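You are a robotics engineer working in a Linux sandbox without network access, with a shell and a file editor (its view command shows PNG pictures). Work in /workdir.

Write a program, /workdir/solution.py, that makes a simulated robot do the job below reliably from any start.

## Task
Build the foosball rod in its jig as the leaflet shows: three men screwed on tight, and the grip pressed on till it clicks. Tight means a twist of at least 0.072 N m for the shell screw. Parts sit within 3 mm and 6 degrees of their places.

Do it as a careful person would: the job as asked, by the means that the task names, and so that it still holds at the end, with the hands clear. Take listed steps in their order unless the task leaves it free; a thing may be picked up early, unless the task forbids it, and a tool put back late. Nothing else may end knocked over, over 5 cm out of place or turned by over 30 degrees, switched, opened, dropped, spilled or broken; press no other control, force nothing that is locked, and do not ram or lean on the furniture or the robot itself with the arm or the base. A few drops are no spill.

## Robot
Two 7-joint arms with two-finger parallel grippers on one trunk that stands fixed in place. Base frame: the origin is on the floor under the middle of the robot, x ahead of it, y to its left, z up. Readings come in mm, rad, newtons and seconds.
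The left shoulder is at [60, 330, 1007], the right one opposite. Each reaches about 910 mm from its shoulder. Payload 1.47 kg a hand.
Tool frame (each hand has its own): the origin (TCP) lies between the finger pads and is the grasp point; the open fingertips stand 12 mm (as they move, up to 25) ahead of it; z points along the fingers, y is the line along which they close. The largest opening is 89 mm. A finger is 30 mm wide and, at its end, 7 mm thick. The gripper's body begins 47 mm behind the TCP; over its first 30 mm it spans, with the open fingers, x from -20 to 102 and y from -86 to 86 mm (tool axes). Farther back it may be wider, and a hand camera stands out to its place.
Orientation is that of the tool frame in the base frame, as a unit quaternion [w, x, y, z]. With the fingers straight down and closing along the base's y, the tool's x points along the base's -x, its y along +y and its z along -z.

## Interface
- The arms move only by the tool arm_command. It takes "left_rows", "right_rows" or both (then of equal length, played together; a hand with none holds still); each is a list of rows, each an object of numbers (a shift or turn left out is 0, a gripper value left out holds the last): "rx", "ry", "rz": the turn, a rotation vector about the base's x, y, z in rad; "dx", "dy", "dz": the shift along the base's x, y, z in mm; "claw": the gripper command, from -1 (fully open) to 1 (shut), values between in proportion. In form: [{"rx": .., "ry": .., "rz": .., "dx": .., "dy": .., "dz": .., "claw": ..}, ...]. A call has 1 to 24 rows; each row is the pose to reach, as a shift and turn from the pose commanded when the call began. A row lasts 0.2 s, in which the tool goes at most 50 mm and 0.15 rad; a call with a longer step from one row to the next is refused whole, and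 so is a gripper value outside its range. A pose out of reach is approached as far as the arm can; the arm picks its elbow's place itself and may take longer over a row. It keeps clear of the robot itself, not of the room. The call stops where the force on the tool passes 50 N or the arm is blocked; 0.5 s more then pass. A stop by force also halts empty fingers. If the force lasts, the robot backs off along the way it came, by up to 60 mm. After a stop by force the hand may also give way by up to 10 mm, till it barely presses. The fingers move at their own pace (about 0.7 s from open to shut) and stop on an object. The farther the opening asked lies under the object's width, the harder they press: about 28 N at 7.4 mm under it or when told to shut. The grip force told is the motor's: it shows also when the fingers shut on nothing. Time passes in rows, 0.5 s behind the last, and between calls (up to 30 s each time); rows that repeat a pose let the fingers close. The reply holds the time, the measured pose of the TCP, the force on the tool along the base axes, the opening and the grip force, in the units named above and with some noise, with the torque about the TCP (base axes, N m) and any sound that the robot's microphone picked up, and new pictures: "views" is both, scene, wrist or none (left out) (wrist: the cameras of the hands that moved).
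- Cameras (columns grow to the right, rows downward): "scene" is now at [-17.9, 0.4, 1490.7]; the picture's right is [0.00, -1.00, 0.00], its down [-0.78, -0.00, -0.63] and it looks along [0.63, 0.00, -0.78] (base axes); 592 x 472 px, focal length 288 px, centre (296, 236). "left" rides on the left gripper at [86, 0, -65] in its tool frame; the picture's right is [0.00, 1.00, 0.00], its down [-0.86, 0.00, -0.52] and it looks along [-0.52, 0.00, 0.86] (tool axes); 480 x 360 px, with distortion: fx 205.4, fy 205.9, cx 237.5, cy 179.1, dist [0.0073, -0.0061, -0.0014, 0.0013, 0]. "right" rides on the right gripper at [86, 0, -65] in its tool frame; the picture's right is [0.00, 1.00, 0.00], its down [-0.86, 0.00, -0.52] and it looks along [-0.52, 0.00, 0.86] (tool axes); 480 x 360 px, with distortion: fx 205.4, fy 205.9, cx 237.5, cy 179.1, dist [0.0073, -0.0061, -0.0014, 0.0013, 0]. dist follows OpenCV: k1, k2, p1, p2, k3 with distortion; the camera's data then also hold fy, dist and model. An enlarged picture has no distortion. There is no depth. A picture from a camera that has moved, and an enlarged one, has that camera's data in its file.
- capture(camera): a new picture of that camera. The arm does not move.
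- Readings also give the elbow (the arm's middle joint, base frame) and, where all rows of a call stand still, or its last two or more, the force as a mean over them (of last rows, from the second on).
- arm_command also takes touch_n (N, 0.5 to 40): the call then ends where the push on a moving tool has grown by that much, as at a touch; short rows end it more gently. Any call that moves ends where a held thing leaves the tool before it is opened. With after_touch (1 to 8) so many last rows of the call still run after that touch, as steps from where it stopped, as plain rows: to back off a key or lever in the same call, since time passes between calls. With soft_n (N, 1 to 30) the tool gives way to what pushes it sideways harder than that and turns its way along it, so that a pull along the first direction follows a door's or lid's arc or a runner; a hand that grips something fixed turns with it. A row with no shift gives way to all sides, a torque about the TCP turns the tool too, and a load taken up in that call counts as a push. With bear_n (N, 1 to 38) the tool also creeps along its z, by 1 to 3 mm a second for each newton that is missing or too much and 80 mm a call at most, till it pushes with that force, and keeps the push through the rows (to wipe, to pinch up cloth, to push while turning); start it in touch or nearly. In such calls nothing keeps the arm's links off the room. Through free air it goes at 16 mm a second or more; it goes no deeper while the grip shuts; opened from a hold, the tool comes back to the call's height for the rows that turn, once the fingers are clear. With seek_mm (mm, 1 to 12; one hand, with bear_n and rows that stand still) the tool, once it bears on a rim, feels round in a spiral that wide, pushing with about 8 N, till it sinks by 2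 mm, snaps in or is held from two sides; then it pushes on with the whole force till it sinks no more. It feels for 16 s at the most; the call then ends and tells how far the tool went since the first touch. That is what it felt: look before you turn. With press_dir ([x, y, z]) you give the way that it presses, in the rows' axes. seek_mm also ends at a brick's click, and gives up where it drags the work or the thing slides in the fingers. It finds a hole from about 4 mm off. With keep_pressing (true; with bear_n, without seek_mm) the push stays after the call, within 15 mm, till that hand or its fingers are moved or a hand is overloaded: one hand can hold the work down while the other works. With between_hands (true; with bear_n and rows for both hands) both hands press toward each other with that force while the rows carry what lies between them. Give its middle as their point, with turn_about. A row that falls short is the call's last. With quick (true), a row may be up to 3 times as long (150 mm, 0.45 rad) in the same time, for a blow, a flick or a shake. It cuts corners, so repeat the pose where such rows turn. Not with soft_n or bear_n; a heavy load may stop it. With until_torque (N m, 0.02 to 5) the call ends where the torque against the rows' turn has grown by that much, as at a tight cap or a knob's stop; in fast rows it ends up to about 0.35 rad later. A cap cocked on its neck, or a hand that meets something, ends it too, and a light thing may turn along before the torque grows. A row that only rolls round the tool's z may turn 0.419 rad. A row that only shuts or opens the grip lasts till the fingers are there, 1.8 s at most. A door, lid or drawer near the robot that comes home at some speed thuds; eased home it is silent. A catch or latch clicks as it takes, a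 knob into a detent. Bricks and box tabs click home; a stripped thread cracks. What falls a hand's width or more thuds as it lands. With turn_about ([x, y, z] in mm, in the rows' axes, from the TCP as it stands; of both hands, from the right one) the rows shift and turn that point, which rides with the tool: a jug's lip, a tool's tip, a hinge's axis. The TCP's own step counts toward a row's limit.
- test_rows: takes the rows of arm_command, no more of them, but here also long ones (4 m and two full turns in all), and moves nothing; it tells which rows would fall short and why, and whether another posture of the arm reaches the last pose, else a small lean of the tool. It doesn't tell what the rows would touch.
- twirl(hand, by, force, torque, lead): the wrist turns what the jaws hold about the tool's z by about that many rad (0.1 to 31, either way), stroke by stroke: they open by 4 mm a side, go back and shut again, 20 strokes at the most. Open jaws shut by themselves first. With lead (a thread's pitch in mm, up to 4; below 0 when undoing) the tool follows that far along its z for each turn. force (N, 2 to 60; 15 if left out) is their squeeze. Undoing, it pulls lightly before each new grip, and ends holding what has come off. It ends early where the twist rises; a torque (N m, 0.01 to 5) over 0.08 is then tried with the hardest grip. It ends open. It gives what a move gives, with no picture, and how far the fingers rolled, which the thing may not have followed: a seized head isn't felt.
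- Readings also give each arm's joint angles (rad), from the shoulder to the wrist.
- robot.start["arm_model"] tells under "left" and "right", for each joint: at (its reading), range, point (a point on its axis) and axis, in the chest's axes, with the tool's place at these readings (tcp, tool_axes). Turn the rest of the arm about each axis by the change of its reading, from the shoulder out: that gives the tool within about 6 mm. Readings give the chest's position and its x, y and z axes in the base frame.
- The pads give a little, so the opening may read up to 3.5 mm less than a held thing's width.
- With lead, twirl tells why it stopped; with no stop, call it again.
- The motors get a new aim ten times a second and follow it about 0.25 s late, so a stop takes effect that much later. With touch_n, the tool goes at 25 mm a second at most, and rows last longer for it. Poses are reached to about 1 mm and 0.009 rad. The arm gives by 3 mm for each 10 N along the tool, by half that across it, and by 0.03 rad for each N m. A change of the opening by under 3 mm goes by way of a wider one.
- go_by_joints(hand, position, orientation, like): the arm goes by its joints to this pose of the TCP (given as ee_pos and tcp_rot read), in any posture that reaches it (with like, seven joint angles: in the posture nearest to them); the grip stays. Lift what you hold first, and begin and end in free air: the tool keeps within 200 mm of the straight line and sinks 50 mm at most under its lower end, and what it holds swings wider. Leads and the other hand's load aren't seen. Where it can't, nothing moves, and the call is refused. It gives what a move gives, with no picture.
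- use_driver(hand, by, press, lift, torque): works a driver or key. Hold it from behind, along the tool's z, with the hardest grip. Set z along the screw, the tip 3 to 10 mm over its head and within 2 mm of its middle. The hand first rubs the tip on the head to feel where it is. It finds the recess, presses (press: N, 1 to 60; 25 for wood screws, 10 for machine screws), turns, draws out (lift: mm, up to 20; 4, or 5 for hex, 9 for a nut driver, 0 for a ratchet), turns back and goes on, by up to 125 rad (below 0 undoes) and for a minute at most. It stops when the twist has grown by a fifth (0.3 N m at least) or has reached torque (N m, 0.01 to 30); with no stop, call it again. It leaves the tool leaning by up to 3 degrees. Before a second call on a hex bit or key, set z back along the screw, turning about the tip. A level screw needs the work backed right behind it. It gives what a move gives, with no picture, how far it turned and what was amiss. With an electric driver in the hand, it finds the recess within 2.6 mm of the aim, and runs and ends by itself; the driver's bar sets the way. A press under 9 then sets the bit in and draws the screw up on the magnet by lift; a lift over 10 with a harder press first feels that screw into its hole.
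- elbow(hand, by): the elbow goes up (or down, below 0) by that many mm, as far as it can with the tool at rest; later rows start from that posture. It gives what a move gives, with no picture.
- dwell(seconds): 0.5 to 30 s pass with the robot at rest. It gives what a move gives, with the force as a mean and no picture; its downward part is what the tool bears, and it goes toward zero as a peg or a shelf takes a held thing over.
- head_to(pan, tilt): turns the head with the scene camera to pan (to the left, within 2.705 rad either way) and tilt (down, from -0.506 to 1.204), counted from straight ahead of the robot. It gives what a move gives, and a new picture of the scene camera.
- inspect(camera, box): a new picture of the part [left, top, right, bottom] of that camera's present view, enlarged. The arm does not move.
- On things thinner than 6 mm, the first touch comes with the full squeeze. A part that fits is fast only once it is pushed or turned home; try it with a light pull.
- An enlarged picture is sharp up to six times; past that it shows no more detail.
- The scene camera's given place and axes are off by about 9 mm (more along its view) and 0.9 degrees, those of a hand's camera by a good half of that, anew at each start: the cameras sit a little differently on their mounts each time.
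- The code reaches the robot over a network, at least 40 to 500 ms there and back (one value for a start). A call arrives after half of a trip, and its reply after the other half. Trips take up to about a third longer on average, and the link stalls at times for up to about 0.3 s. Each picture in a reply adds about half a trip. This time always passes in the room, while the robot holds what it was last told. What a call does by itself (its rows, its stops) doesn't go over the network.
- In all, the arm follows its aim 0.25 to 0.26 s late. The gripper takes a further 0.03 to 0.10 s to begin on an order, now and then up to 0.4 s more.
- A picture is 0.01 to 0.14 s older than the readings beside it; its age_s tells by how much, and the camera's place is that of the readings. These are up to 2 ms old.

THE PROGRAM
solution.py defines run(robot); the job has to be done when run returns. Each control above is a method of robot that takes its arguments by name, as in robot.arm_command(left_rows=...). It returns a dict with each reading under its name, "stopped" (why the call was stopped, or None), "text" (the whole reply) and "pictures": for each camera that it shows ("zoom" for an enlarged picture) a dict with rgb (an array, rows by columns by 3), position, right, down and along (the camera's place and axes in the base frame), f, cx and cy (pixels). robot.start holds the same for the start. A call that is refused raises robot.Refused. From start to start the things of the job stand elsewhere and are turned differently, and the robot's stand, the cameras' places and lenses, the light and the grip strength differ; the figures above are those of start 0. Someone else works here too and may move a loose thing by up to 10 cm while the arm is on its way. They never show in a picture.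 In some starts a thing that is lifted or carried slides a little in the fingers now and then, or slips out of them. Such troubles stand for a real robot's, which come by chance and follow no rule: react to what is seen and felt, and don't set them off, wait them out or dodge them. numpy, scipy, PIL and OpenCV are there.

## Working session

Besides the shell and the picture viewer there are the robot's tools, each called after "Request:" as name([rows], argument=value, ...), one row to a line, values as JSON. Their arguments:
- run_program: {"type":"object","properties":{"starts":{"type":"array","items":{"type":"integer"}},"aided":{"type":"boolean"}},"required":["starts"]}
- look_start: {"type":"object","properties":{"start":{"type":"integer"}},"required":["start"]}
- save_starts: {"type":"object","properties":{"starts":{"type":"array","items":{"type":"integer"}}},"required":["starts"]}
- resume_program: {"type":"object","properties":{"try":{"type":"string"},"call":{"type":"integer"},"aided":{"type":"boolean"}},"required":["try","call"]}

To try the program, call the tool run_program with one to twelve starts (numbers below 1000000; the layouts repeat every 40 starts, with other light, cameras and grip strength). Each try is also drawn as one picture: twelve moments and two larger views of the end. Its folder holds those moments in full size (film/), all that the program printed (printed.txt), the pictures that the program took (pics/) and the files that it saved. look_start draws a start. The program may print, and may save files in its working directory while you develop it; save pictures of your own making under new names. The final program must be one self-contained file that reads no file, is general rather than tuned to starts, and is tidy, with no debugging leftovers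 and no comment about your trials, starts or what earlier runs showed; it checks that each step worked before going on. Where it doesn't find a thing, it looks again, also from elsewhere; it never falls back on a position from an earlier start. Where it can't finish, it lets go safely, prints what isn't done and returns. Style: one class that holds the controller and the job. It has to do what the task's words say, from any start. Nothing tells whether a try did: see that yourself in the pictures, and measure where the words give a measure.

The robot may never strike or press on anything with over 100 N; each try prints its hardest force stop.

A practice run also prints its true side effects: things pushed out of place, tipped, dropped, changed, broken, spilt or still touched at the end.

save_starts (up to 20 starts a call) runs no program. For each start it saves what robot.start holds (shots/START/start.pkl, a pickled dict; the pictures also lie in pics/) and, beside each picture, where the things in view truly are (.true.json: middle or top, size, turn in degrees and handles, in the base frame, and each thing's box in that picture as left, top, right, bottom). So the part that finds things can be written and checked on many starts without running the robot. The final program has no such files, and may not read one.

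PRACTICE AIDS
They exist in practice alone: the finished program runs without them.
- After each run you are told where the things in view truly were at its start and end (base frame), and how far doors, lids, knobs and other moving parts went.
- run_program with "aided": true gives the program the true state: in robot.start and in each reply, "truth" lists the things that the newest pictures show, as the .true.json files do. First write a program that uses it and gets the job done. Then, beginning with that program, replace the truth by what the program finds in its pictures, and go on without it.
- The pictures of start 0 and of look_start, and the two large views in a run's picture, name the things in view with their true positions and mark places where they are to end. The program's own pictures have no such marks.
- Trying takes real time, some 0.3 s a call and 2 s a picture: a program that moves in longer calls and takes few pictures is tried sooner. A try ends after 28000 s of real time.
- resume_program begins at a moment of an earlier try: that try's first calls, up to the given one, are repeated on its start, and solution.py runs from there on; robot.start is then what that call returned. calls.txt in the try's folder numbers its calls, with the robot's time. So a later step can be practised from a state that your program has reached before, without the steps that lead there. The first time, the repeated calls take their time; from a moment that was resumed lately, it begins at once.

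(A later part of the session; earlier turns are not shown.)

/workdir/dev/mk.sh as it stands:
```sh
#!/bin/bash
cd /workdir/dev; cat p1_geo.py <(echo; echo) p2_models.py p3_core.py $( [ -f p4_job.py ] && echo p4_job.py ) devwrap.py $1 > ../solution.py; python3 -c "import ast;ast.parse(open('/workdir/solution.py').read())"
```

```bash
cd /workdir; dev/mk.sh xfull.py; cat dev/xfull.py dev/devwrap.py; cat dev/p4_job.py
```

```text
def run(robot):
    run_from(robot)


# ---- development only
import pickle, sys, time, traceback, json
np.set_printoptions(suppress=True, precision=2, linewidth=200)
def _model(kind):
    m = MODELS[kind]
    return m[0] if isinstance(m, list) else m
def note(*a):
    print(*a, file=LOG); LOG.flush()
class Spy:
    def __init__(s, robot, n=0):
        s.r, s.n, s.start, s.Refused = robot, n, robot.start, robot.Refused
    def __getattr__(s, name):
        f = getattr(s.r, name)
        def g(**k):
            try:
                o = f(**k)
            except s.Refused as e:
                note('   REFUSED', name, e); raise
            s.n += 1
            hs = [h for h in HANDS if (h + '_rows' in k or k.get('hand') == h) and h + '_ee_pos' in o]
            opts = {a: b for a, b in k.items() if 'rows' not in a}
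            t = ' '.join(f"{h[0]}x{len(k.get(h+'_rows',[]))} {np.round(o[h+'_ee_pos'],1).tolist()} F{o[h+'_contact_force']} T{o[h+'_ft_torque']} w{o[h+'_gripper_width']} g{o[h+'_grasp_force']}" + (f" q{np.round(o[h+'_joint angles'],2).tolist()}" if len(k.get(h+'_rows',[]))>5 else '') for h in hs)
            extra = [l for l in o['text'].split('\n') if not l.startswith(('left_', 'right_', 'time:', 'chest', 'head pan', 'stopped', 'left joints allow', 'right joints allow')) and l != o.get('stopped')] if name not in ('inspect', 'capture', 'head_to') else ''
            note(f"   #{s.n} t{o.get('time',0):.0f} {name.replace('arm_command','')} {opts or ''} {t}", 'STOP:' + o['stopped'].replace('the force on the tool changed by as much as was asked','touch')[:160] if o.get('stopped') else '', ' | '.join(extra)[:400])
            return o
        return g
def checkpoint(b, tag=''):
    d = {k: v for k, v in b.__dict__.items() if k not in ('robot','steps')}
    d['readings'] = {k: v for k, v in d['readings'].items() if k != 'pictures'}
    pickle.dump(d, open(f'ck_{b.robot.n}.pkl', 'wb')); note('CHECKPOINT', b.robot.n, tag)
def make_builder(robot, resume=None):
    global LOG
    LOG = open('log.txt', 'w')
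    if resume:
        import glob
        b = RodBuilder.__new__(RodBuilder)
        b.__dict__.update(pickle.load(open(glob.glob(f'/workdir/runs/{resume[0]}*/ck_{resume[1]}.pkl')[0], 'rb')))
        b.robot = Spy(robot, resume[1]); b.readings.update(robot.start)
        return b
    return RodBuilder(Spy(robot))
def debug_fit(view, kind, guess, place, share, b):
    im = view.rgb.copy(); pts, n = outline(view, _model(kind), place)
    for p in project(view, apply(place, pts)): cv2.circle(im, tuple(np.round(p*16).astype(int)), 10, (0,255,0), -1, cv2.LINE_AA, 4)
    cv2.imwrite(f'fit_{b.robot.n:04d}.jpg', im[..., ::-1])
    pickle.dump((view, kind, guess, place, b.jig), open(f'fit_{b.robot.n:04d}.pkl', 'wb'))
    d = inverse(guess) @ place
    note(f'FIT {kind} {share:.2f} moved', d[:3,3], np.round(turn_vector(d[:3,:3])*1000).astype(int), 'in jig', np.round(b.in_jig(place[:3,3]),1))
def spy_on(name, after=None, before=None):
    f = getattr(RodBuilder, name)
    def g(b, *a, **k):
        if before: before(b, *a, **k)
        o = f(b, *a, **k)
        if after: after(b, o, *a, **k)
        return o
    setattr(RodBuilder, name, g)
spy_on('refit', lambda b, o, hand, kind, guess, *a, **k: debug_fit(o.view, kind, guess, o.pose, o.share, b))
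spy_on('slide_in', lambda b, o, hand, place, way, *a, **k: note('SLID short', round(way @ (place - b.held_pose(hand))[:3,3], 2), b.in_jig(b.held_pose(hand)[:3,3])))
spy_on('tuck_in', lambda b, o, hand, home: note('TUCKED', apply(inverse(home), b.held_pose(hand)[:3,3])))
spy_on('find_mouth', lambda b, o, grip: note('MOUTH toward', b.jig[:3,:3].T @ grip.pose[:3,0]))
spy_on('draw_driver', lambda b, o, hand, head: note('DRAWN'))
spy_on('feel_height', lambda b, o, *a, **k: note('HEIGHT', round(o, 2)))
spy_on('twist_felt', lambda b, o, hand, head: note('TWIST', round(o, 3), 'tip', b.in_jig(apply(b.held_pose(hand), DRIVER_TIP)), 'az', round(np.arctan2(b.tool(hand)[1,2], b.tool(hand)[0,2]), 2)))
spy_on('survey', lambda b, o: note('SURVEY', [(t.kind, *np.round(b.in_jig(middle_of(t))[:2]).astype(int).tolist(), round(float(t.share), 2)) for t in b.things if not t.done and hasattr(t, 'share')], len(b.clutter)))
_sp = search_pose
def search_pose(views, kind, centre, support, known):
    t0 = time.time(); thing, score = _sp(views, kind, centre, support, known); b = support.__self__
    note('SEARCH', kind, 'at', b.in_jig(centre).round(), 'score', round(score, 2), 'share', round(thing.share, 2), 'found', b.in_jig(middle_of(thing)).round(1), 'x', (b.jig[:3,:3].T @ thing.pose[:3,0]).round(2), 'zz', round(thing.pose[2,2], 2), f'{time.time()-t0:.0f}s')
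    ims = []
    for v in views:
        im = v.rgb.copy()
        for p in project(v, apply(thing.pose, outline(v, _model(kind), thing.pose)[0])): cv2.circle(im, tuple(np.round(p*16).astype(int)), 12, (0,255,0), -1, cv2.LINE_AA, 4)
        ims.append(cv2.resize(im, (320, 240), interpolation=cv2.INTER_AREA))
    im = np.hstack(ims + [ims[0]*0]*(3-len(ims))); cv2.putText(im, f'{b.robot.n} {kind} {score:.2f}', (2,14), 0, 0.5, (255,255,0), 1)
    cv2.imwrite(f'search_{b.robot.n:04d}_{kind}.jpg', im[..., ::-1])
    pickle.dump((views, kind, centre, b.jig, known), open(f'search_{b.robot.n:04d}_{kind}.pkl', 'wb'))
    return thing, score
spy_on('drag', before=lambda b, t: note('DRAG', t.kind, b.in_jig(middle_of(t)).round()))
spy_on('turn_over', before=lambda b, t: note('TURNOVER', t.kind, b.in_jig(middle_of(t)).round()))
spy_on('calibrate', lambda b, o, hand: note('CAL', b.jig[:3,3], round(yaw_of(b.jig), 4), b.mount_error[hand]*[1,1,1,1000,1000,1000]))
spy_on('pick', before=lambda b, p: note('PICK', p.thing.kind, p.hand, round(p.cost, 1), 'at', np.round(b.in_jig(middle_of(p.thing))), 'to', np.round(b.in_jig(p.goal[:3,3]))))
spy_on('attempt', before=lambda b, name, step: (checkpoint(b, f'== {name} (real {time.time()-T0:.0f} s)')))
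T0 = time.time()
_print = print
def print(*a, **k):
    if sys.exc_info()[0] and issubclass(sys.exc_info()[0], FIT_ERRORS): _print('FITERROR', traceback.format_exc(), file=LOG); _print('FITERROR')
    if 'file' not in k: _print('TROUBLE' if ': ' in str(a[0]) else '', *a, file=LOG); LOG.flush()
    _print(*a, **k)
def run_from(robot, resume=None, first=None, last=None):
    b = make_builder(robot, resume)
    if first or last:
        steps = list(b.steps()); names = [n for n, _ in steps]
        steps = steps[names.index(first) if first else 0:names.index(last)+1 if last else None]
        b.steps = lambda: steps
    try:
        b.run()
    except Exception:
        print(traceback.format_exc())
    return b
def shot(b, hand, head, tag):
    v=b.look(hand,head+corners(*[(-12,12)]*3)); c=np.round(project(v,head)).astype(int)
    o=np.clip(c-(60,75),0,(360,240)); im=cv2.resize(v.rgb[o[1]:o[1]+120,o[0]:o[0]+120],None,fx=2,fy=2,interpolation=cv2.INTER_CUBIC)
    tip=apply(b.held_pose(hand),DRIVER_TIP)
    for p,c in ((tip,(0,255,0)),(head,(0,255,255))):
        q=(project(v,p)-o+.5)*2-.5; cv2.circle(im,tuple(np.round(q).astype(int)),2,c,-1)
    cv2.imwrite(f'shot_{b.robot.n:04d}.png',im[...,::-1])
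    tr=[(x['centre'],x['yaw']) for x in b.readings.get('truth',[]) if 'shell screw' in x['name'] and np.linalg.norm((x['centre']-head)[:2])<6]
    note(tag,'tip-head',tip-head,tr)
spy_on('set_driver', lambda b, o, hand, nest, az: shot(b, hand, o, 'SET'))
spy_on('sweep', lambda b, o, hand, head, az: shot(b, hand, head, 'SWEPT'))
_bc = bore_contrast
def bore_contrast(view, end):
    c = _bc(view, end); note('BORE', round(c, 2), end[:3,0], round(unit(view.position-end[:3,3])@end[:3,0], 2)); return c

    # ------------------------------------------------------------ what is where

    def support(self, points):
        """The height of the jig or the table under points."""
        x, y, _ = np.moveaxis(self.in_jig(points), -1, 0)
        return self.jig[2, 3] + np.max([np.where((a < x) & (x < b) & (c < y) & (y < d), top, -PLATE_THICK)
                                        for (a, b), (c, d), top in FIXTURES], 0)

    def loose(self, *kinds):
        return [thing for thing in self.things if thing.kind in kinds and not thing.done]

    def missing(self, *kinds):
        return [kind for kind in kinds if sum(thing.kind == kind for thing in self.things) < KIT[kind]]

    def known_bodies(self, leeway=0.0, bodies=BODIES):
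        """All that is known to be there. The leeway widens loose things, and the long screwdriver most."""
        return self.leaflet + [apply(self.jig, mark) for mark in FIXTURE_MARKS] + [
            grown(apply(thing.pose, body), leeway * (0.5 if thing.done else 4 if thing.kind == "driver" else 1))
            for thing in self.things for body in bodies[thing.kind]]

    def recognise(self, views, table, half):
        """Enters the things that rest squarely in the views; after the first time, those that have not moved."""
        earlier = self.loose(*KIT)
        self.things = [thing for thing in self.things if thing.done or thing.kind == "rod"]

        def add(found):
            for thing in found:
                middle = middle_of(thing)
                same = [old for old in earlier if old.sure and old.kind == thing.kind
                        and np.linalg.norm(middle_of(old) - middle) < 7
                        and abs(old.pose[:3, 0] @ thing.pose[:3, 0]) > 0.98]
                if (same or not self.surveyed) and self.missing(thing.kind) and all(
                        np.linalg.norm(middle - middle_of(other)) > (9 if other.kind == "screw" else 20)
                        for other in self.things):
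                    self.things.append(same[0] if same else thing)

        add(find_drivers(views, table, half, self.support))
        add(find_red_parts(views, table, half, self.support))
        add(find_screws(views, table, half, self.support, self.known_bodies()))
        for old in earlier:
            if not any(old is thing for thing in self.things):
                self.last_seen.append((old.kind, np.r_[middle_of(old)[:2], self.support(middle_of(old)) + 10]))
        self.surveyed = True

    def views_of(self, point, radius, distance, across):
        """Pictures of a spot from above and from both sides along a level direction."""
        views = []
        for side in (0.6, 0, -0.6):
            hand = self.view_from(point, unit(UP + side * across), distance)
            if hand:
                views.append(self.look(hand, point + corners((-radius, radius), (-radius, radius), [0])))
        return views

    def locate_rod(self, rod, views):
        """Finds the rod where it has come to lie, and measures both its ends from close by."""
        place = find_rod(views, self.jig)
        if place is None:
            raise Trouble("the rod is not to be seen")
        rod.pose = place
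        close = {model: self.views_of(apply(place, end) + UP * 10, 70, 200, place[:3, 1])
                 for model, end in ROD_ENDS.items()}
        for depths, alongs in ((range(-56, 29, 4), range(-24, 25, 6)), (range(-8, 9, 4), (-4, 0, 4))):
            place, share = fit_rod(close, place, views[0].position, self.jig[2, 3] + 5 - PLATE_THICK, depths, alongs)
        if share < 0.4:
            raise Trouble("an end of the rod is not to be seen")
        rod.pose, rod.sure = place, True
        if self.in_jig(apply(place, list(ROD_ENDS.values())))[:, 0].min() > 55 and gap(place, self.rod_rest()) > 5:
            for shell in self.things:  # the falling rod may have knocked them out of their nests
                shell.done = False

    def examine(self, point, kinds):
        """Enters what lies at a spot of the missing things of some kinds."""
        radius, distance = {"screw": (40, 170), "driver": (130, 250)}.get(kinds[0], (85, 210))
        views = self.views_of(point, radius, distance, self.jig[:3, 1])

        def search(kind, centre):
            known = self.known_bodies(3.0, NOT_RED) if kind == "screw" else self.known_bodies(1.0)
            return search_pose(views, kind, centre, self.support, [] if kind == "driver" else known)

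        while len(views) > 1 and self.missing(*kinds):
            first, _ = max((search(kind, point) for kind in self.missing(*kinds)), key=lambda fit: fit[1])
            thing, score = search(first.kind, middle_of(first))
            if score < (1.25 if thing.kind == "screw" else 1.15) or any(
                    np.linalg.norm(middle_of(thing) - middle_of(other)) < 6 for other in self.things):
                return
            self.things.append(thing)

    def look_for_strays(self, views, frame, half, hints=()):
        """Examines what the views show of missing things round a frame's origin, then the hinted spots."""
        for kinds in (("driver",), (*SHELLS, "grip"), ("screw",)):
            examined, near = [], 8 * SEARCH[kinds[0]][1]
            while self.missing(*kinds) and len(examined) < 8:
                points = find_patches(views, kinds[0], frame, half, self.known_bodies(1.5))[:len(examined) + 3]
                points += [point for kind, point in hints if kind in self.missing(*kinds)]
                points = [point for point in points if all(np.linalg.norm(point - other) > near for other in examined)]
                if not points:
                    break
                examined.append(points[0])
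                self.examine(points[0], kinds)

    def survey(self):
        """Finds all that lies loose on the table."""
        self.park(*HANDS)
        views = self.table_views()
        table = shifted(self.jig, -UP * PLATE_THICK)
        middle, half = table @ pose((*np.mean(TABLE, 1), 0)), np.ptp(TABLE, axis=1) / 2
        if not any(thing.kind == "rod" for thing in self.things):
            self.things.append(make_thing("rod", self.rod_rest()))
        for rod in self.loose("rod"):
            if not rod.sure:
                self.locate_rod(rod, views)
        leaflet = find_leaflet(views, table)
        self.leaflet = [] if leaflet is None else [apply(leaflet, LEAFLET)]
        self.recognise(views, middle, half)

        def mark_clutter():
            fixtures = [apply(self.jig, body) for body in FIXTURE_BODIES]
            points = find_clutter(views, table, self.known_bodies() + fixtures)
            self.clutter = points if leaflet is None else np.vstack([points, apply(leaflet, LEAFLET_CLOUD)])

        mark_clutter()
        if self.missing(*KIT):
            self.look_for_strays(views, middle, half, self.last_seen[::-1])
            mark_clutter()
        self.last_seen = [(kind, point) for kind, point in self.last_seen if self.missing(kind)]

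    def view_from(self, point, facing, distance):
        """Brings a hand's camera in front of a point of a surface; gives that hand, or None."""
        obstacles, options = tree_of(self.obstacles()), []
        for hand, twist, pitch in product(HANDS, np.linspace(-2.4, 2.4, 13), np.linspace(-0.25, 1.25, 7)):
            rotation = tool_axes(outward(hand, point) + twist) @ turn((0, pitch, 0))
            tool = pose(point - rotation @ apply(self.mounts[hand], (0, 0, distance)), rotation)
< truncated lines 250-767 >
...) < 1 for thing in self.things):
                self.seat_shell("back", nest)
        self.clear_away(self.is_by_rod)
        self.move_rod(rod, self.rod_home(), self.meet_stop)
        rod.done = True

    # ------------------------------------------------------------------ screws

    def screw_goals(self, nest):
        hole = apply(self.home(nest), HOLE)
        return [(0, pose(hole - UP * 8, turn(UP * angle) @ STANDING)) for angle in np.arange(12) * np.pi / 6]

    def locate_hole(self, hand, nest):
        """The top of a man's screw hole, as this hand's camera sees it."""
        seen = self.refit(hand, "front", shifted(self.home(nest), UP * 0.7), (1.5, 1.5, 0.05, 0.001, 0.001, 0.02), 6)
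        if seen.share < 0.4:
            raise Trouble("the man is not to be seen in his nest")
        return apply(seen.pose, HOLE)

    def stand_over(self, nest):
        """Takes the nearer hand over a man's screw hole; gives that hand and the hole."""
        hole = apply(self.home(nest), HOLE)
        tools = {hand: pose(hole + UP * finger_reach(17), tool_axes(outward(hand, hole))) for hand in HANDS}
        hand = max(HANDS, key=lambda hand: reach_margin(hand, tools[hand]))
        self.travel(hand, raised(hand, tools[hand], 35), 30)
        return hand, self.locate_hole(hand, nest)

    def feel_for_screw(self, nest):
        """Feels whether a screw sticks out of a man's hole, and takes note of what is so."""
        hand, hole = self.stand_over(nest)
        felt = 2.5 < 8 + self.feel_height(hand, hole + UP * 8, 3) < 20
        self.things = [thing for thing in self.things if thing.kind != "screw" or not (felt or thing.done)
                       or np.linalg.norm((middle_of(thing) - hole)[:2]) > 15]
        if felt:
            self.things.append(make_thing("screw", pose(hole - UP * 20, STANDING), done=True))
        return felt

    def insert_screw(self, nest):
        plan = self.fetch("screw", goals=self.screw_goals(nest))
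        self.holes_tried.add(nest)
        for pecks in PECKS:
            self.carry(plan.hand, shifted(plan.goal, UP * 16))
            self.look_in_hand(plan.hand)
            place = pose(self.locate_hole(plan.hand, nest) - UP * 12, plan.goal[:3, :3])
            if self.slide_in(plan.hand, place, -UP, 12.0, pecks):
                self.let_go(plan.hand)
                return
        raise Trouble("the screw does not go into its hole")

    def start_screw(self, nest):
        """Puts a screw into a man's hole, unless one has fallen or been put there, and runs it down."""
        if not (nest in self.holes_tried and self.feel_for_screw(nest)):
            try:
                self.insert_screw(nest)
            except Slipped as slip:
                print(slip)
            if not self.feel_for_screw(nest):
                raise Trouble("no screw stands in the hole")
        self.run_down(nest)

    def run_down(self, nest):
        """Turns a screw down to the shell with the fingers."""
        hand, hole = self.stand_over(nest)
        hole[2] += self.feel_height(hand, hole, 3, opening=17)
        tool = pose(hole + UP * finger_reach(17), tool_axes(outward(hand, hole)))
        for index, (clear, by, lead) in enumerate([(5.0, 18.8, 0.6), (3.0, 18.8, 0.5)] + [(1.5, 9.0, 0.01)] * 5):
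            self.go({hand: shifted(tool, UP * 16)}, opening=17, hold=2)
            self.go({hand: shifted(tool, UP * clear)}, step=4)
            self.settle(hand, shifted(tool, UP * clear), 0.6, axes=(0.7, 0.7, 1))
            firm = {"force": 60, "torque": 0.1} if index >= 2 else {}
            seated = self.call("twirl", hand=hand, by=by, lead=lead, **firm)["stopped"]
            self.nudge(hand, UP * 15)
            self.go({hand: shifted(tool, UP * 20)})
            if firm:
                proud = self.feel_height(hand, hole, 3) - HEAD_HEIGHT
                if proud < 0.7 and seated:
                    break
        if not -1.5 < proud < 1.2:
            raise Trouble("the screw's head has not come down on the shell")

    def driver_tip(self, hand):
        return apply(self.held_pose(hand), DRIVER_TIP)

    def twist_felt(self, hand, head):
        """The torque that the screw puts up against the screwdriver; a high one is read several times."""
        values = []
        while True:
            arm = (head - self.tool(hand)[:3, 3]) / 1000
            values.append(self.readings[hand + "_ft_torque"][2] - np.cross(arm, self.force(hand))[2])
            if len(values) == 6 or abs(np.mean(values)) < 0.4 * TWIST:
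                return np.mean(values)
            self.call("dwell", seconds=0.5)

    def turn_driver(self, hand, head, angle):
        """Circles clockwise round a screw while pressing the screwdriver into it."""
        angles = np.linspace(0, angle, int(abs(angle) / 0.04) + 2)[1:]
        self.call("arm_command", **{hand + "_rows": [make_row(pose(), flat((0, 0, 0), -a)) for a in angles]},
                  bear_n=10, press_dir=[0, 0, -1], keep_pressing=True,
                  turn_about=(head - self.tool(hand)[:3, 3]).tolist())
        self.check_load()

    def sweep(self, hand, head, last):
        """Turns the screw until the fingers point to an azimuth; tells whether it became tight on the way."""
        twist = 0.0
        for _ in range(14):
            left = wrap(azimuth_of(self.tool(hand)) - last)
            if left < 0.08 or twist >= TWIST:
                break
            self.turn_driver(hand, head, min(left, 0.3 if twist < 0.7 * TWIST else 0.2))
            if np.linalg.norm(self.driver_tip(hand) - head) > 7 or np.hypot(*self.force(hand)[:2]) > 5:
                break
            twist = self.twist_felt(hand, head)
        if twist > 0.4 * TWIST:
            self.turn_driver(hand, head, -min(twist / WIND_UP, 0.2))
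        return twist >= TWIST

    def set_driver(self, hand, nest, azimuth):
        """Sets the screwdriver's tip into the screw's recess, and gives that place."""
        driver, head = self.held[hand], apply(self.home(nest), HOLE) + UP * HEAD_HEIGHT
        over_plain_wood = apply(self.jig, (-55, nest + 70 * (-np.sign(nest) or SIDE[hand]), 42))
        for _ in range(3):
            self.circle(hand, over_plain_wood, outward(hand, head))
            self.look_in_hand(hand)
            blade = self.refit(hand, "blade", self.held_pose(hand), (0.1, 0.3, 0.3, 0.001, 0.012, 0.012), 2.5)
            if blade.share > 0.6:
                driver.in_hand = inverse(self.tool(hand)) @ blade.pose
            self.circle(hand, head + UP * 12, azimuth)
            head = self.locate_hole(hand, nest) + UP * HEAD_HEIGHT
            self.circle(hand, head + UP * 5, azimuth)
            self.settle(hand, driving_pose(driver.in_hand, head + UP * 4, azimuth), 0.5,
                        apply(driver.in_hand, DRIVER_TIP))
            self.nudge(hand, -UP * 14, step=1, touch_n=3)
            early = self.driver_tip(hand)[2] - head[2]
            if abs(early) < 2.5:
                return head
            driver.in_hand = driver.in_hand @ pose((early * (1 if early > 0 else 0.5), 0, 0))
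            self.nudge(hand, UP * 14)
        raise Trouble("the screwdriver's tip does not find the screw")

    def draw_driver(self, hand, head):
        """Takes the push off and lifts the tip out of the recess, rocking it where it sticks."""
        clear = self.driver_tip(hand)[2] + 4.5
        self.nudge(hand, UP * 16, step=2, touch_n=3)
        for _ in range(8):
            if self.driver_tip(hand)[2] > clear:
                return
            slack = np.clip(self.twist_felt(hand, head) / WIND_UP, -0.15, 0.15)
            rows = [make_row(pose(), flat(UP * 0.35 * i, slack * min(i / 3, 1) + 0.04 * np.sin(i * np.pi / 3)))
                    for i in range(1, 25)]
            self.call("arm_command", **{hand + "_rows": rows}, touch_n=3,
                      turn_about=(head - self.tool(hand)[:3, 3]).tolist())
        raise Trouble("the screwdriver sticks in the screw")

    def hold_upright(self, hand, head, upright):
        """Swings the screwdriver, over the jig, between slanting and standing above a screw."""
        heading = outward(hand, head)
        slanting = pose(head + turn(UP * heading) @ (20, 0, 170), tool_axes(heading) @ turn((0, 0.4, 0)))
        if upright:
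            self.travel(hand, slanting)
            self.swing_to(hand, driving_pose(self.held[hand].in_hand, head + UP * 60, heading), wrist_bend=-0.7)
        else:
            self.nudge(hand, UP * 25, step=8)
            self.circle(hand, head + UP * 50, heading)
            self.swing_to(hand, slanting)

    def circle(self, hand, tip, azimuth):
        """Brings the upright screwdriver's tip to a point, with the hand going round it."""
        start, first, in_hand = self.driver_tip(hand), azimuth_of(self.tool(hand)), self.held[hand].in_hand
        change = wrap(azimuth - first)
        count = min(int(max(abs(change) / 0.1, np.linalg.norm(tip - start) / 15)) + 3, 23)
        self.follow(hand, [driving_pose(in_hand, start + share * (tip - start), first + share * change)
                           for share in np.r_[np.linspace(0, 1, count + 1)[1:], 1]])
        self.check_load()

    def tighten(self, nest):
        head = apply(self.home(nest), HOLE) + UP * HEAD_HEIGHT
        spans = {hand: driving_span(hand, head) for hand in HANDS}
        hands = [hand for hand in HANDS if spans[hand] > min(max(spans.values()), 1.0) - 0.07]
        plan = self.fetch("driver", hands=hands)
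        hand, heading = plan.hand, outward(plan.hand, head)
        self.hold_upright(hand, head, True)
        try:
            for _ in range(SWEEPS):
                head = self.set_driver(hand, nest, heading + spans[hand])
                tight = self.sweep(hand, head, heading - spans[hand])
                self.draw_driver(hand, head)
                if tight:
                    break
            else:
                raise Trouble("the screw does not get tight")
            self.locate_hole(hand, nest)
        finally:
            if self.held[hand]:
                self.hold_upright(hand, head, False)
        self.put_away(hand)

    def return_driver(self):
        if self.driver_home is not None:
            plan = self.fetch("driver", goals=[(0, self.driver_home)], square=False)
            self.put_down(plan.hand, plan.goal)
        if self.driver_home is not None:
            raise Trouble("the screwdriver has not stayed in its place")

    # -------------------------------------------------------------------- grip

    def find_mouth(self, grip):
        """Looks at the grip's ends, and turns its frame so that x points to the open one."""
        contrasts = [0.1, 0.1]
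        for index in (0, 1):
            end = flat((0, 0, 0), index * np.pi) @ pose((GRIP_LENGTH / 2, 0, 0))
            hand = self.view_from((grip.pose @ end)[:3, 3], (grip.pose @ end)[:3, 0], 190)
            if hand:
                view = self.look_closely(hand, grip)
                contrasts[index] = bore_contrast(view, grip.pose @ end)
        if contrasts[0] == contrasts[1]:
            raise Trouble("the grip's open end is not to be seen")
        grip.pose = grip.pose @ flat((0, 0, 0), np.argmax(contrasts) * np.pi)

    def press_grip(self):
        rod = self.rod_home()
        along, mouth = rod[:3, 0], (GRIP_LENGTH / 2, 0, 0)
        for grip in self.find("grip"):
            self.find_mouth(grip)
        plan = self.fetch("grip", goals=self.goals_of("grip"))
        hand, grip = plan.hand, plan.thing
        for pecks in PECKS:
            self.carry(hand, plan.goal)
            self.look_in_hand(hand)
            if self.slide_in(hand, plan.goal @ pose((20, 0, 0)), along, 11.0, pecks, mouth):
                break
        else:
            raise Trouble("the grip does not go on the rod")
        self.heard = ""
        self.nudge(hand, along * (GRIP_DEPTH - 14), step=4, touch_n=8)
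        for _ in range(8):
            if self.heard or -self.force(hand) @ along > 22:
                break
            self.nudge(hand, along * 3, step=1)
        depth = apply(inverse(rod), apply(self.held_pose(hand), mouth))[0] + ROD_LENGTH / 2
        self.nudge(hand, -along * max(-self.force(hand) @ along, 0) * 0.2)
        if not self.heard and not self.nudge(hand, -along * (depth + 15), step=4, touch_n=8):
            raise Trouble("the grip has not clicked home")
        self.let_go(hand)
        if depth < GRIP_DEPTH - 5:
            raise Trouble("the grip sticks part of the way")
        grip.done = True

    # --------------------------------------------------------------------- job

    def prepare(self):
        self.park(*HANDS)
        self.locate_jig()
        for hand in HANDS:
            self.calibrate(hand)
        self.survey()

    def free_hands(self):
        """Puts back whatever the hands hold and lifts them clear."""
        for hand in HANDS:
            if self.held[hand]:
                self.put_away(hand)
            elif self.readings[hand + "_grasp_force"] > 5 and self.opening(hand) > 3:
                self.set_opening(self.opening(hand) + 8, hand)
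                self.nudge(hand, UP * 45, step=10)

    def withdraw(self):
        self.free_hands()
        self.park(*HANDS)

    def attempt(self, name, step):
        """Runs a step until it works; before each new try the hands are freed and the table is looked over."""
        for tries in range(ATTEMPTS):
            try:
                if tries:
                    self.free_hands()
                    if self.jig is not None:
                        self.survey()
                step()
                return True
            except (Trouble, self.robot.Refused, *FIT_ERRORS) as trouble:
                print(f"{name}: {trouble}")
        return False

    def steps(self):
        right, middle, left = ((name, nest) for name, nest in zip(("right", "middle", "left"), NESTS))
        yield "finding the jig", self.prepare
        for name, nest in (left, middle, right):
            yield f"the {name} back shell", partial(self.seat_shell, "back", nest)
        yield "the rod", self.lay_rod
        for name, nest in (right, middle, left):
            yield f"the {name} front shell", partial(self.seat_shell, "front", nest)
        for name, nest in (middle, left, right):
            yield f"starting the {name} screw", partial(self.start_screw, nest)
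            yield f"tightening the {name} screw", partial(self.tighten, nest)
        yield "putting the screwdriver back", self.return_driver
        yield "the grip", self.press_grip

    def run(self):
        steps = list(self.steps())
        while steps and self.attempt(*steps[0]):
            steps.pop(0)
        undone = [name for name, _ in steps]
        if not self.attempt("clearing the hands", self.withdraw):
            undone.append("clearing the hands")
        print("Not done: " + "; ".join(undone) if undone else "The rod is built.")
```

Request:
run_program(starts=[141,142,143,144,145,146,147,148,149,160,161,162])

```text
start 141: the program ran to its end; ended at 1325 s after 649 calls; force stops 0; side effects: none; picture: runs/053_start141/film.png
truly, at the start (base frame, mm): foosball man back shell middle [492.0, 119.0, 749.0], turned -137.0 degrees; foosball man front shell middle [550.0, -436.0, 746.0], turned -97.0 degrees; foosball man back shell middle [536.0, 258.0, 749.0], turned -81.0 degrees; foosball man front shell middle [619.0, -529.0, 746.0], turned 117.0 degrees; foosball man back shell middle [549.0, 420.0, 749.0], turned 132.0 degrees; foosball man front shell middle [631.0, -652.0, 746.0], turned 16.0 degrees; spare foosball rod middle [764.0, -130.0, 760.0], turned 180.0 degrees; shell screw middle [457.0, -168.0, 753.0], turned 68.0 degrees; shell screw middle [458.0, -260.0, 753.0], turned 17.0 degrees; shell screw middle [453.0, 0.0, 753.0], turned -75.0 degrees; rod grip middle [816.0, -374.0, 756.0], turned -27.0 degrees; cross screwdriver middle [511.0, -217.0, 755.0], turned 89.0 degrees
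truly, at the end (base frame, mm): foosball man back shell middle [625.0, -131.0, 767.0], turned -90.0 degrees; foosball man front shell middle [625.0, -320.0, 777.0], turned -90.0 degrees; foosball man back shell middle [625.0, 60.0, 767.0], turned -90.0 degrees; foosball man front shell middle [625.0, -131.0, 777.0], turned -90.0 degrees; foosball man back shell middle [625.0, -320.0, 767.0], turned -90.0 degrees; foosball man front shell middle [625.0, 61.0, 777.0], turned -91.0 degrees; spare foosball rod middle [643.0, -130.0, 771.0], turned 180.0 degrees; shell screw middle [624.0, 60.0, 775.0], turned 43.0 degrees; shell screw middle [623.0, -320.0, 775.0], turned -38.0 degrees; shell screw middle [624.0, -131.0, 775.0], turned -124.0 degrees; rod grip middle [641.0, -575.0, 771.0], turned 180.0 degrees
The rod is built.

start 142: the program ran to its end; ended at 1390 s after 710 calls; force stops 0; side effects: none; picture: runs/053_start142/film.png
truly, at the start (base frame, mm): foosball man back shell middle [414.0, 166.0, 749.0], turned -57.0 degrees; foosball man front shell middle [593.0, -496.0, 746.0], turned 19.0 degrees; foosball man back shell middle [430.0, 272.0, 749.0], turned 97.0 degrees; foosball man front shell middle [417.0, -469.0, 746.0], turned -161.0 degrees; foosball man back shell middle [528.0, 389.0, 749.0], turned -104.0 degrees; foosball man front shell middle [460.0, -627.0, 746.0], turned 24.0 degrees; spare foosball rod middle [664.0, -130.0, 760.0], turned 180.0 degrees; shell screw middle [362.0, 69.0, 753.0], turned 165.0 degrees; shell screw middle [618.0, -183.0, 753.0], turned -88.0 degrees; shell screw middle [373.0, -39.0, 753.0], turned 45.0 degrees; rod grip middle [517.0, -469.0, 756.0], turned -15.0 degrees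; cross screwdriver middle [396.0, -213.0, 755.0], turned 97.0 degrees
truly, at the end (base frame, mm): foosball man back shell middle [525.0, 60.0, 767.0], turned -90.0 degrees; foosball man front shell middle [525.0, 61.0, 777.0], turned -90.0 degrees; foosball man back shell middle [525.0, -130.0, 767.0], turned -90.0 degrees; foosball man front shell middle [526.0, -320.0, 777.0], turned -90.0 degrees; foosball man back shell middle [526.0, -320.0, 767.0], turned -90.0 degrees; foosball man front shell middle [525.0, -130.0, 777.0], turned -90.0 degrees; spare foosball rod middle [543.0, -130.0, 771.0], turned 180.0 degrees; shell screw middle [524.0, 60.0, 775.0], turned 84.0 degrees; shell screw middle [524.0, -320.0, 775.0], turned -123.0 degrees; shell screw middle [524.0, -130.0, 775.0], turned -13.0 degrees; rod grip middle [543.0, -575.0, 771.0], turned 179.0 degrees
The rod is built.

start 143: the program ran to its end; ended at 1618 s after 836 calls; force stops 0; side effects: none; picture: runs/053_start143/film.png
truly, at the start (base frame, mm): foosball man back shell middle [489.0, 419.0, 749.0], turned 116.0 degrees; foosball man front shell middle [512.0, -388.0, 746.0], turned -93.0 degrees; foosball man back shell middle [509.0, 278.0, 749.0], turned -83.0 degrees; foosball man front shell middle [559.0, -456.0, 746.0], turned -77.0 degrees; foosball man back shell middle [583.0, 388.0, 749.0], turned 178.0 degrees; foosball man front shell middle [558.0, -568.0, 746.0], turned 16.0 degrees; spare foosball rod middle [764.0, -80.0, 760.0], turned 180.0 degrees; shell screw middle [578.0, 218.0, 753.0], turned 29.0 degrees; shell screw middle [703.0, 232.0, 753.0], turned -124.0 degrees; shell screw middle [511.0, 129.0, 753.0], turned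 104.0 degrees; rod grip middle [689.0, -477.0, 756.0], turned -3.0 degrees; cross screwdriver middle [480.0, -221.0, 755.0], turned 91.0 degrees
truly, at the end (base frame, mm): foosball man back shell middle [625.0, -81.0, 767.0], turned -90.0 degrees; foosball man front shell middle [625.0, -270.0, 777.0], turned -90.0 degrees; foosball man back shell middle [625.0, 110.0, 767.0], turned -90.0 degrees; foosball man front shell middle [625.0, -80.0, 777.0], turned -90.0 degrees; foosball man back shell middle [625.0, -270.0, 767.0], turned -90.0 degrees; foosball man front shell middle [625.0, 111.0, 777.0], turned -90.0 degrees; spare foosball rod middle [642.0, -80.0, 771.0], turned -180.0 degrees; shell screw middle [624.0, -81.0, 775.0], turned -160.0 degrees; rod grip middle [643.0, -525.0, 771.0], turned 178.0 degrees
the right back shell: the back shell slipped out of the left hand
the right back shell: the back shell slipped out of the right hand
the left front shell: the front shell slipped out of the right hand
The rod is built.

start 144: the program ran to its end; ended at 1564 s after 656 calls; force stops 0; side effects: none; picture: runs/053_start144/film.png
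truly, at the start (base frame, mm): foosball man back shell middle [466.0, 249.0, 749.0], turned 4.0 degrees; foosball man front shell middle [523.0, -317.0, 746.0], turned -92.0 degrees; foosball man back shell middle [524.0, 291.0, 749.0], turned 6.0 degrees; foosball man front shell middle [513.0, -402.0, 746.0], turned -116.0 degrees; foosball man back shell middle [566.0, 498.0, 749.0], turned -174.0 degrees; foosball man front shell middle [602.0, -580.0, 746.0], turned -134.0 degrees; spare foosball rod middle [764.0, -30.0, 760.0], turned 180.0 degrees; shell screw middle [518.0, 197.0, 753.0], turned 15.0 degrees; shell screw middle [494.0, 443.0, 753.0], turned 162.0 degrees; shell screw middle [711.0, 267.0, 753.0], turned -162.0 degrees; rod grip middle [702.0, -416.0, 756.0], turned -1.0 degrees; cross screwdriver middle [490.0, -119.0, 755.0], turned 98.0 degrees
truly, at the end (base frame, mm): foosball man back shell middle [626.0, -220.0, 767.0], turned -90.0 degrees; foosball man front shell middle [626.0, -220.0, 777.0], turned -90.0 degrees; foosball man back shell middle [625.0, 160.0, 767.0], turned -90.0 degrees; foosball man front shell middle [626.0, -30.0, 777.0], turned -91.0 degrees; foosball man back shell middle [626.0, -30.0, 767.0], turned -90.0 degrees; foosball man front shell middle [625.0, 160.0, 777.0], turned -91.0 degrees; spare foosball rod middle [643.0, -30.0, 771.0], turned -180.0 degrees; shell screw middle [624.0, 160.0, 775.0], turned -52.0 degrees; shell screw middle [624.0, -30.0, 775.0], turned 69.0 degrees; rod grip middle [644.0, -475.0, 771.0], turned 2.0 degrees
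The rod is built.

start 145: the program ran to its end; ended at 1441 s after 678 calls; force stops 0; side effects: none; picture: runs/053_start145/film.png
truly, at the start (base frame, mm): foosball man back shell middle [460.0, 331.0, 749.0], turned -29.0 degrees; foosball man front shell middle [520.0, -236.0, 746.0], turned -102.0 degrees; foosball man back shell middle [475.0, 426.0, 749.0], turned -89.0 degrees; foosball man front shell middle [543.0, -480.0, 746.0], turned -100.0 degrees; foosball man back shell middle [478.0, 555.0, 749.0], turned 138.0 degrees; foosball man front shell middle [479.0, -389.0, 746.0], turned -81.0 degrees; spare foosball rod middle [714.0, 70.0, 760.0], turned 180.0 degrees; shell screw middle [436.0, 98.0, 753.0], turned -90.0 degrees; shell screw middle [486.0, 467.0, 753.0], turned 99.0 degrees; shell screw middle [677.0, 43.0, 753.0], turned 156.0 degrees; rod grip middle [583.0, -338.0, 756.0], turned -13.0 degrees; cross screwdriver middle [446.0, -31.0, 755.0], turned 88.0 degrees
truly, at the end (base frame, mm): foosball man back shell middle [575.0, 259.0, 767.0], turned -90.0 degrees; foosball man front shell middle [575.0, 259.0, 777.0], turned -90.0 degrees; foosball man back shell middle [575.0, 70.0, 767.0], turned -90.0 degrees; foosball man front shell middle [576.0, -120.0, 777.0], turned -90.0 degrees; foosball man back shell middle [576.0, -120.0, 767.0], turned -90.0 degrees; foosball man front shell middle [575.0, 71.0, 777.0], turned -91.0 degrees; spare foosball rod middle [593.0, 70.0, 771.0], turned -180.0 degrees; shell screw middle [574.0, 70.0, 775.0], turned -135.0 degrees; shell screw middle [574.0, 259.0, 775.0], turned 4.0 degrees; shell screw middle [574.0, -120.0, 775.0], turned 76.0 degrees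; rod grip middle [594.0, -375.0, 771.0], turned 2.0 degrees
The rod is built.

start 146: the program ran to its end; ended at 1363 s after 646 calls; force stops 0; side effects: none; picture: runs/053_start146/film.png
truly, at the start (base frame, mm): foosball man back shell middle [416.0, 150.0, 749.0], turned -63.0 degrees; foosball man front shell middle [405.0, -438.0, 746.0], turned -92.0 degrees; foosball man back shell middle [431.0, 232.0, 749.0], turned -92.0 degrees; foosball man front shell middle [537.0, -504.0, 746.0], turned 1.0 degrees; foosball man back shell middle [460.0, 343.0, 749.0], turned 38.0 degrees; foosball man front shell middle [500.0, -664.0, 746.0], turned -79.0 degrees; spare foosball rod middle [664.0, -130.0, 760.0], turned 180.0 degrees; shell screw middle [368.0, 85.0, 753.0], turned 30.0 degrees; shell screw middle [376.0, -13.0, 753.0], turned 175.0 degrees; shell screw middle [717.0, -125.0, 753.0], turned 20.0 degrees; rod grip middle [608.0, -533.0, 756.0], turned -17.0 degrees; cross screwdriver middle [390.0, -204.0, 755.0], turned 99.0 degrees
truly, at the end (base frame, mm): foosball man back shell middle [525.0, -130.0, 767.0], turned -90.0 degrees; foosball man front shell middle [526.0, -319.0, 777.0], turned -90.0 degrees; foosball man back shell middle [525.0, 59.0, 767.0], turned -90.0 degrees; foosball man front shell middle [525.0, -131.0, 777.0], turned -90.0 degrees; foosball man back shell middle [526.0, -320.0, 767.0], turned -90.0 degrees; foosball man front shell middle [525.0, 60.0, 777.0], turned -90.0 degrees; spare foosball rod middle [543.0, -130.0, 771.0], turned -180.0 degrees; shell screw middle [524.0, 59.0, 775.0], turned -4.0 degrees; shell screw middle [524.0, -130.0, 775.0], turned 126.0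 degrees; shell screw middle [524.0, -320.0, 775.0], turned -96.0 degrees; rod grip middle [543.0, -575.0, 771.0], turned 1.0 degrees
The rod is built.

start 147: the program ran to its end; ended at 1638 s after 798 calls; force stops 0; side effects: none; picture: runs/053_start147/film.png
truly, at the start (base frame, mm): foosball man back shell middle [572.0, 211.0, 749.0], turned -88.0 degrees; foosball man front shell middle [711.0, -407.0, 746.0], turned -74.0 degrees; foosball man back shell middle [587.0, 269.0, 749.0], turned -86.0 degrees; foosball man front shell middle [564.0, -436.0, 746.0], turned -51.0 degrees; foosball man back shell middle [629.0, 395.0, 749.0], turned 177.0 degrees; foosball man front shell middle [722.0, -585.0, 746.0], turned -1.0 degrees; spare foosball rod middle [814.0, -80.0, 760.0], turned 180.0 degrees; shell screw middle [496.0, 148.0, 753.0], turned 106.0 degrees; shell screw middle [512.0, 62.0, 753.0], turned -93.0 degrees; shell screw middle [563.0, 99.0, 753.0], turned 80.0 degrees; rod grip middle [885.0, -336.0, 756.0], turned -14.0 degrees; cross screwdriver middle [534.0, -208.0, 755.0], turned 81.0 degrees
truly, at the end (base frame, mm): foosball man back shell middle [675.0, -81.0, 767.0], turned -90.0 degrees; foosball man front shell middle [675.0, -81.0, 777.0], turned -90.0 degrees; foosball man back shell middle [675.0, 110.0, 767.0], turned -90.0 degrees; foosball man front shell middle [675.0, -270.0, 777.0], turned -90.0 degrees; foosball man back shell middle [675.0, -270.0, 767.0], turned -90.0 degrees; foosball man front shell middle [675.0, 111.0, 777.0], turned -90.0 degrees; spare foosball rod middle [693.0, -80.0, 771.0], turned 180.0 degrees; shell screw middle [674.0, -81.0, 775.0], turned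 63.0 degrees; shell screw middle [674.0, 110.0, 775.0], turned 16.0 degrees; shell screw middle [673.0, -270.0, 775.0], turned -164.0 degrees; rod grip middle [868.0, -328.0, 756.0], turned -14.0 degrees
the middle back shell: the back shell slipped out of the right hand
the grip: the grip could not be gripped where it lay
the grip: the grip's open end is not to be seen
the grip: the grip's open end is not to be seen
the grip: the grip's open end is not to be seen
the grip: the grip's open end is not to be seen
the grip: the grip's open end is not to be seen
the grip: the grip's open end is not to be seen
the grip: the grip's open end is not to be seen
the grip: the grip's open end is not to be seen
the grip: the grip's open end is not to be seen
the grip: the grip's open end is not to be seen
the grip: the grip's open end is not to be seen
the grip: the grip's open end is not to be seen
the grip: the grip's open end is not to be seen
Not done: the grip

start 148: the program ran to its end; ended at 2136 s after 825 calls; force stops 0; side effects: none; picture: runs/053_start148/film.png
truly, at the start (base frame, mm): foosball man back shell middle [419.0, 528.0, 749.0], turned 67.0 degrees; foosball man front shell middle [504.0, -329.0, 746.0], turned -165.0 degrees; foosball man back shell middle [407.0, 353.0, 749.0], turned -94.0 degrees; foosball man front shell middle [477.0, -490.0, 746.0], turned 93.0 degrees; foosball man back shell middle [433.0, 430.0, 749.0], turned -79.0 degrees; foosball man front shell middle [392.0, -346.0, 746.0], turned 155.0 degrees; spare foosball rod middle [664.0, 20.0, 760.0], turned 180.0 degrees; shell screw middle [405.0, 244.0, 753.0], turned 84.0 degrees; shell screw middle [420.0, 22.0, 753.0], turned 122.0 degrees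; shell screw middle [623.0, 346.0, 753.0], turned -157.0 degrees; rod grip middle [616.0, -370.0, 756.0], turned -19.0 degrees; cross screwdriver middle [362.0, -91.0, 755.0], turned 89.0 degrees
truly, at the end (base frame, mm): foosball man back shell middle [526.0, -170.0, 767.0], turned -90.0 degrees; foosball man front shell middle [525.0, 21.0, 777.0], turned -90.0 degrees; foosball man back shell middle [525.0, 20.0, 767.0], turned -90.0 degrees; foosball man front shell middle [525.0, 211.0, 777.0], turned -91.0 degrees; foosball man back shell middle [525.0, 210.0, 767.0], turned -90.0 degrees; foosball man front shell middle [526.0, -170.0, 777.0], turned -90.0 degrees; spare foosball rod middle [543.0, 20.0, 771.0], turned -180.0 degrees; shell screw middle [524.0, -170.0, 775.0], turned 2.0 degrees; shell screw middle [524.0, 210.0, 775.0], turned 40.0 degrees; shell screw middle [524.0, 20.0, 775.0], turned 117.0 degrees; rod grip middle [543.0, -425.0, 771.0], turned 179.0 degrees
the right back shell: the back shell slipped out of the left hand
tightening the middle screw: the screwdriver slipped out of the left hand
The rod is built.

start 149: the program ran to its end; ended at 1671 s after 734 calls; force stops 0; side effects: none; picture: runs/053_start149/film.png
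truly, at the start (base frame, mm): foosball man back shell middle [517.0, 356.0, 749.0], turned -90.0 degrees; foosball man front shell middle [661.0, -217.0, 746.0], turned -95.0 degrees; foosball man back shell middle [508.0, 428.0, 749.0], turned -84.0 degrees; foosball man front shell middle [536.0, -297.0, 746.0], turned 11.0 degrees; foosball man back shell middle [542.0, 570.0, 749.0], turned -18.0 degrees; foosball man front shell middle [651.0, -411.0, 746.0], turned -75.0 degrees; spare foosball rod middle [764.0, 70.0, 760.0], turned 180.0 degrees; shell screw middle [513.0, 269.0, 753.0], turned 49.0 degrees; shell screw middle [514.0, 146.0, 753.0], turned 34.0 degrees; shell screw middle [462.0, 32.0, 753.0], turned 110.0 degrees; rod grip middle [703.0, -305.0, 756.0], turned -21.0 degrees; cross screwdriver middle [510.0, -17.0, 755.0], turned 92.0 degrees
truly, at the end (base frame, mm): foosball man back shell middle [625.0, 260.0, 767.0], turned -90.0 degrees; foosball man front shell middle [625.0, -120.0, 777.0], turned -90.0 degrees; foosball man back shell middle [625.0, 70.0, 767.0], turned -90.0 degrees; foosball man front shell middle [625.0, 70.0, 777.0], turned -90.0 degrees; foosball man back shell middle [626.0, -120.0, 767.0], turned -90.0 degrees; foosball man front shell middle [625.0, 260.0, 777.0], turned -90.0 degrees; spare foosball rod middle [643.0, 70.0, 771.0], turned -180.0 degrees; shell screw middle [624.0, -120.0, 775.0], turned 113.0 degrees; shell screw middle [624.0, 260.0, 775.0], turned 22.0 degrees; shell screw middle [624.0, 70.0, 775.0], turned -65.0 degrees; rod grip middle [643.0, -375.0, 771.0], turned 4.0 degrees
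tightening the left screw: the screwdriver slipped out of the left hand
The rod is built.

start 160: the program ran to its end; ended at 1447 s after 705 calls; force stops 0; side effects: none; picture: runs/053_start160/film.png
truly, at the start (base frame, mm): foosball man back shell middle [520.0, 107.0, 749.0], turned 156.0 degrees; foosball man front shell middle [576.0, -665.0, 746.0], turned -164.0 degrees; foosball man back shell middle [594.0, 386.0, 749.0], turned -67.0 degrees; foosball man front shell middle [548.0, -428.0, 746.0], turned -106.0 degrees; foosball man back shell middle [581.0, 294.0, 749.0], turned -87.0 degrees; foosball man front shell middle [786.0, -638.0, 746.0], turned 83.0 degrees; spare foosball rod middle [814.0, -130.0, 760.0], turned -180.0 degrees; shell screw middle [569.0, 249.0, 753.0], turned -50.0 degrees; shell screw middle [519.0, -72.0, 753.0], turned 107.0 degrees; shell screw middle [771.0, 18.0, 753.0], turned -69.0 degrees; rod grip middle [650.0, -482.0, 756.0], turned -26.0 degrees; cross screwdriver middle [547.0, -252.0, 755.0], turned 92.0 degrees
truly, at the end (base frame, mm): foosball man back shell middle [676.0, -320.0, 767.0], turned -90.0 degrees; foosball man front shell middle [675.0, -131.0, 777.0], turned -90.0 degrees; foosball man back shell middle [675.0, -130.0, 767.0], turned -90.0 degrees; foosball man front shell middle [675.0, -320.0, 777.0], turned -90.0 degrees; foosball man back shell middle [675.0, 60.0, 767.0], turned -90.0 degrees; foosball man front shell middle [675.0, 61.0, 777.0], turned -91.0 degrees; spare foosball rod middle [693.0, -130.0, 771.0], turned 180.0 degrees; shell screw middle [674.0, 60.0, 775.0], turned -99.0 degrees; shell screw middle [674.0, -130.0, 775.0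], turned 65.0 degrees; shell screw middle [674.0, -320.0, 775.0], turned 127.0 degrees; rod grip middle [693.0, -575.0, 771.0], turned 178.0 degrees
The rod is built.

start 161: the program ran to its end; ended at 2570 s after 1515 calls; force stops 0; side effects: fr driver on the floor; picture: runs/053_start161/film.png
truly, at the start (base frame, mm): foosball man back shell middle [586.0, 170.0, 749.0], turned -87.0 degrees; foosball man front shell middle [650.0, -542.0, 746.0], turned -155.0 degrees; foosball man back shell middle [577.0, 257.0, 749.0], turned -89.0 degrees; foosball man front shell middle [554.0, -488.0, 746.0], turned -166.0 degrees; foosball man back shell middle [599.0, 389.0, 749.0], turned -100.0 degrees; foosball man front shell middle [712.0, -643.0, 746.0], turned -88.0 degrees; spare foosball rod middle [814.0, -130.0, 760.0], turned 180.0 degrees; shell screw middle [523.0, 46.0, 753.0], turned 38.0 degrees; shell screw middle [491.0, -288.0, 753.0], turned 4.0 degrees; shell screw middle [763.0, 228.0, 753.0], turned 118.0 degrees; rod grip middle [745.0, -459.0, 756.0], turned -6.0 degrees; cross screwdriver middle [550.0, -284.0, 755.0], turned 83.0 degrees
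truly, at the end (base frame, mm): foosball man back shell middle [676.0, -130.0, 767.0], turned -91.0 degrees; foosball man front shell middle [676.0, -130.0, 777.0], turned -91.0 degrees; foosball man back shell middle [676.0, 60.0, 767.0], turned -90.0 degrees; foosball man front shell middle [675.0, -320.0, 777.0], turned -90.0 degrees; foosball man back shell middle [675.0, -320.0, 767.0], turned -90.0 degrees; foosball man front shell middle [676.0, 60.0, 777.0], turned -90.0 degrees; spare foosball rod middle [693.0, -131.0, 771.0], turned 180.0 degrees; shell screw middle [523.0, 46.0, 753.0], turned 38.0 degrees; shell screw middle [763.0, 228.0, 753.0], turned 118.0 degrees; rod grip middle [597.0, -670.0, 756.0], turned -20.0 degrees
tightening the middle screw: the screwdriver slipped out of the right hand
tightening the middle screw: the screwdriver is not where it was
tightening the middle screw: the screwdriver is not where it was
tightening the middle screw: the screwdriver is not where it was
tightening the middle screw: the screwdriver is not where it was
tightening the middle screw: the screwdriver is not where it was
tightening the middle screw: the screwdriver is not where it was
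tightening the middle screw: no loose screwdriver is to be seen
tightening the middle screw: the screwdriver is not where it was
tightening the middle screw: the screwdriver is not where it was
tightening the middle screw: the screwdriver is not where it was
tightening the middle screw: the screwdriver is not where it was
tightening the middle screw: no loose screwdriver is to be seen
tightening the middle screw: the screwdriver could not be gripped where it lay
Not done: tightening the middle screw; starting the left screw; tightening the left screw; starting the right screw; tightening the right screw; putting the screwdriver back; the grip

start 162: the program ran to its end; ended at 1597 s after 819 calls; force stops 0; side effects: none; picture: runs/053_start162/film.png
truly, at the start (base frame, mm): foosball man back shell middle [520.0, 176.0, 749.0], turned -88.0 degrees; foosball man front shell middle [498.0, -425.0, 746.0], turned 111.0 degrees; foosball man back shell middle [525.0, 234.0, 749.0], turned -90.0 degrees; foosball man front shell middle [517.0, -523.0, 746.0], turned 95.0 degrees; foosball man back shell middle [520.0, 333.0, 749.0], turned 165.0 degrees; foosball man front shell middle [544.0, -645.0, 746.0], turned -108.0 degrees; spare foosball rod middle [764.0, -130.0, 760.0], turned 180.0 degrees; shell screw middle [452.0, -46.0, 753.0], turned -68.0 degrees; shell screw middle [462.0, -14.0, 753.0], turned 54.0 degrees; shell screw middle [727.0, -141.0, 753.0], turned 113.0 degrees; rod grip middle [696.0, -493.0, 756.0], turned -6.0 degrees; cross screwdriver middle [482.0, -206.0, 755.0], turned 94.0 degrees
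truly, at the end (base frame, mm): foosball man back shell middle [625.0, -131.0, 767.0], turned -90.0 degrees; foosball man front shell middle [625.0, -131.0, 777.0], turned -90.0 degrees; foosball man back shell middle [626.0, -320.0, 767.0], turned -90.0 degrees; foosball man front shell middle [625.0, 60.0, 777.0], turned -90.0 degrees; foosball man back shell middle [625.0, 60.0, 767.0], turned -91.0 degrees; foosball man front shell middle [626.0, -319.0, 777.0], turned -90.0 degrees; spare foosball rod middle [643.0, -130.0, 771.0], turned -180.0 degrees; shell screw middle [624.0, -131.0, 775.0], turned -130.0 degrees; shell screw middle [624.0, -320.0, 775.0], turned 172.0 degrees; shell screw middle [624.0, 60.0, 775.0], turned 92.0 degrees; rod grip middle [644.0, -575.0, 771.0], turned 179.0 degrees
the middle back shell: the back shell slipped out of the right hand
the middle back shell: the back shell is not where it was
the left front shell: the front shell slipped out of the right hand
tightening the left screw: the screwdriver slipped out of the left hand
tightening the left screw: a pose is out of reach
The rod is built.
```

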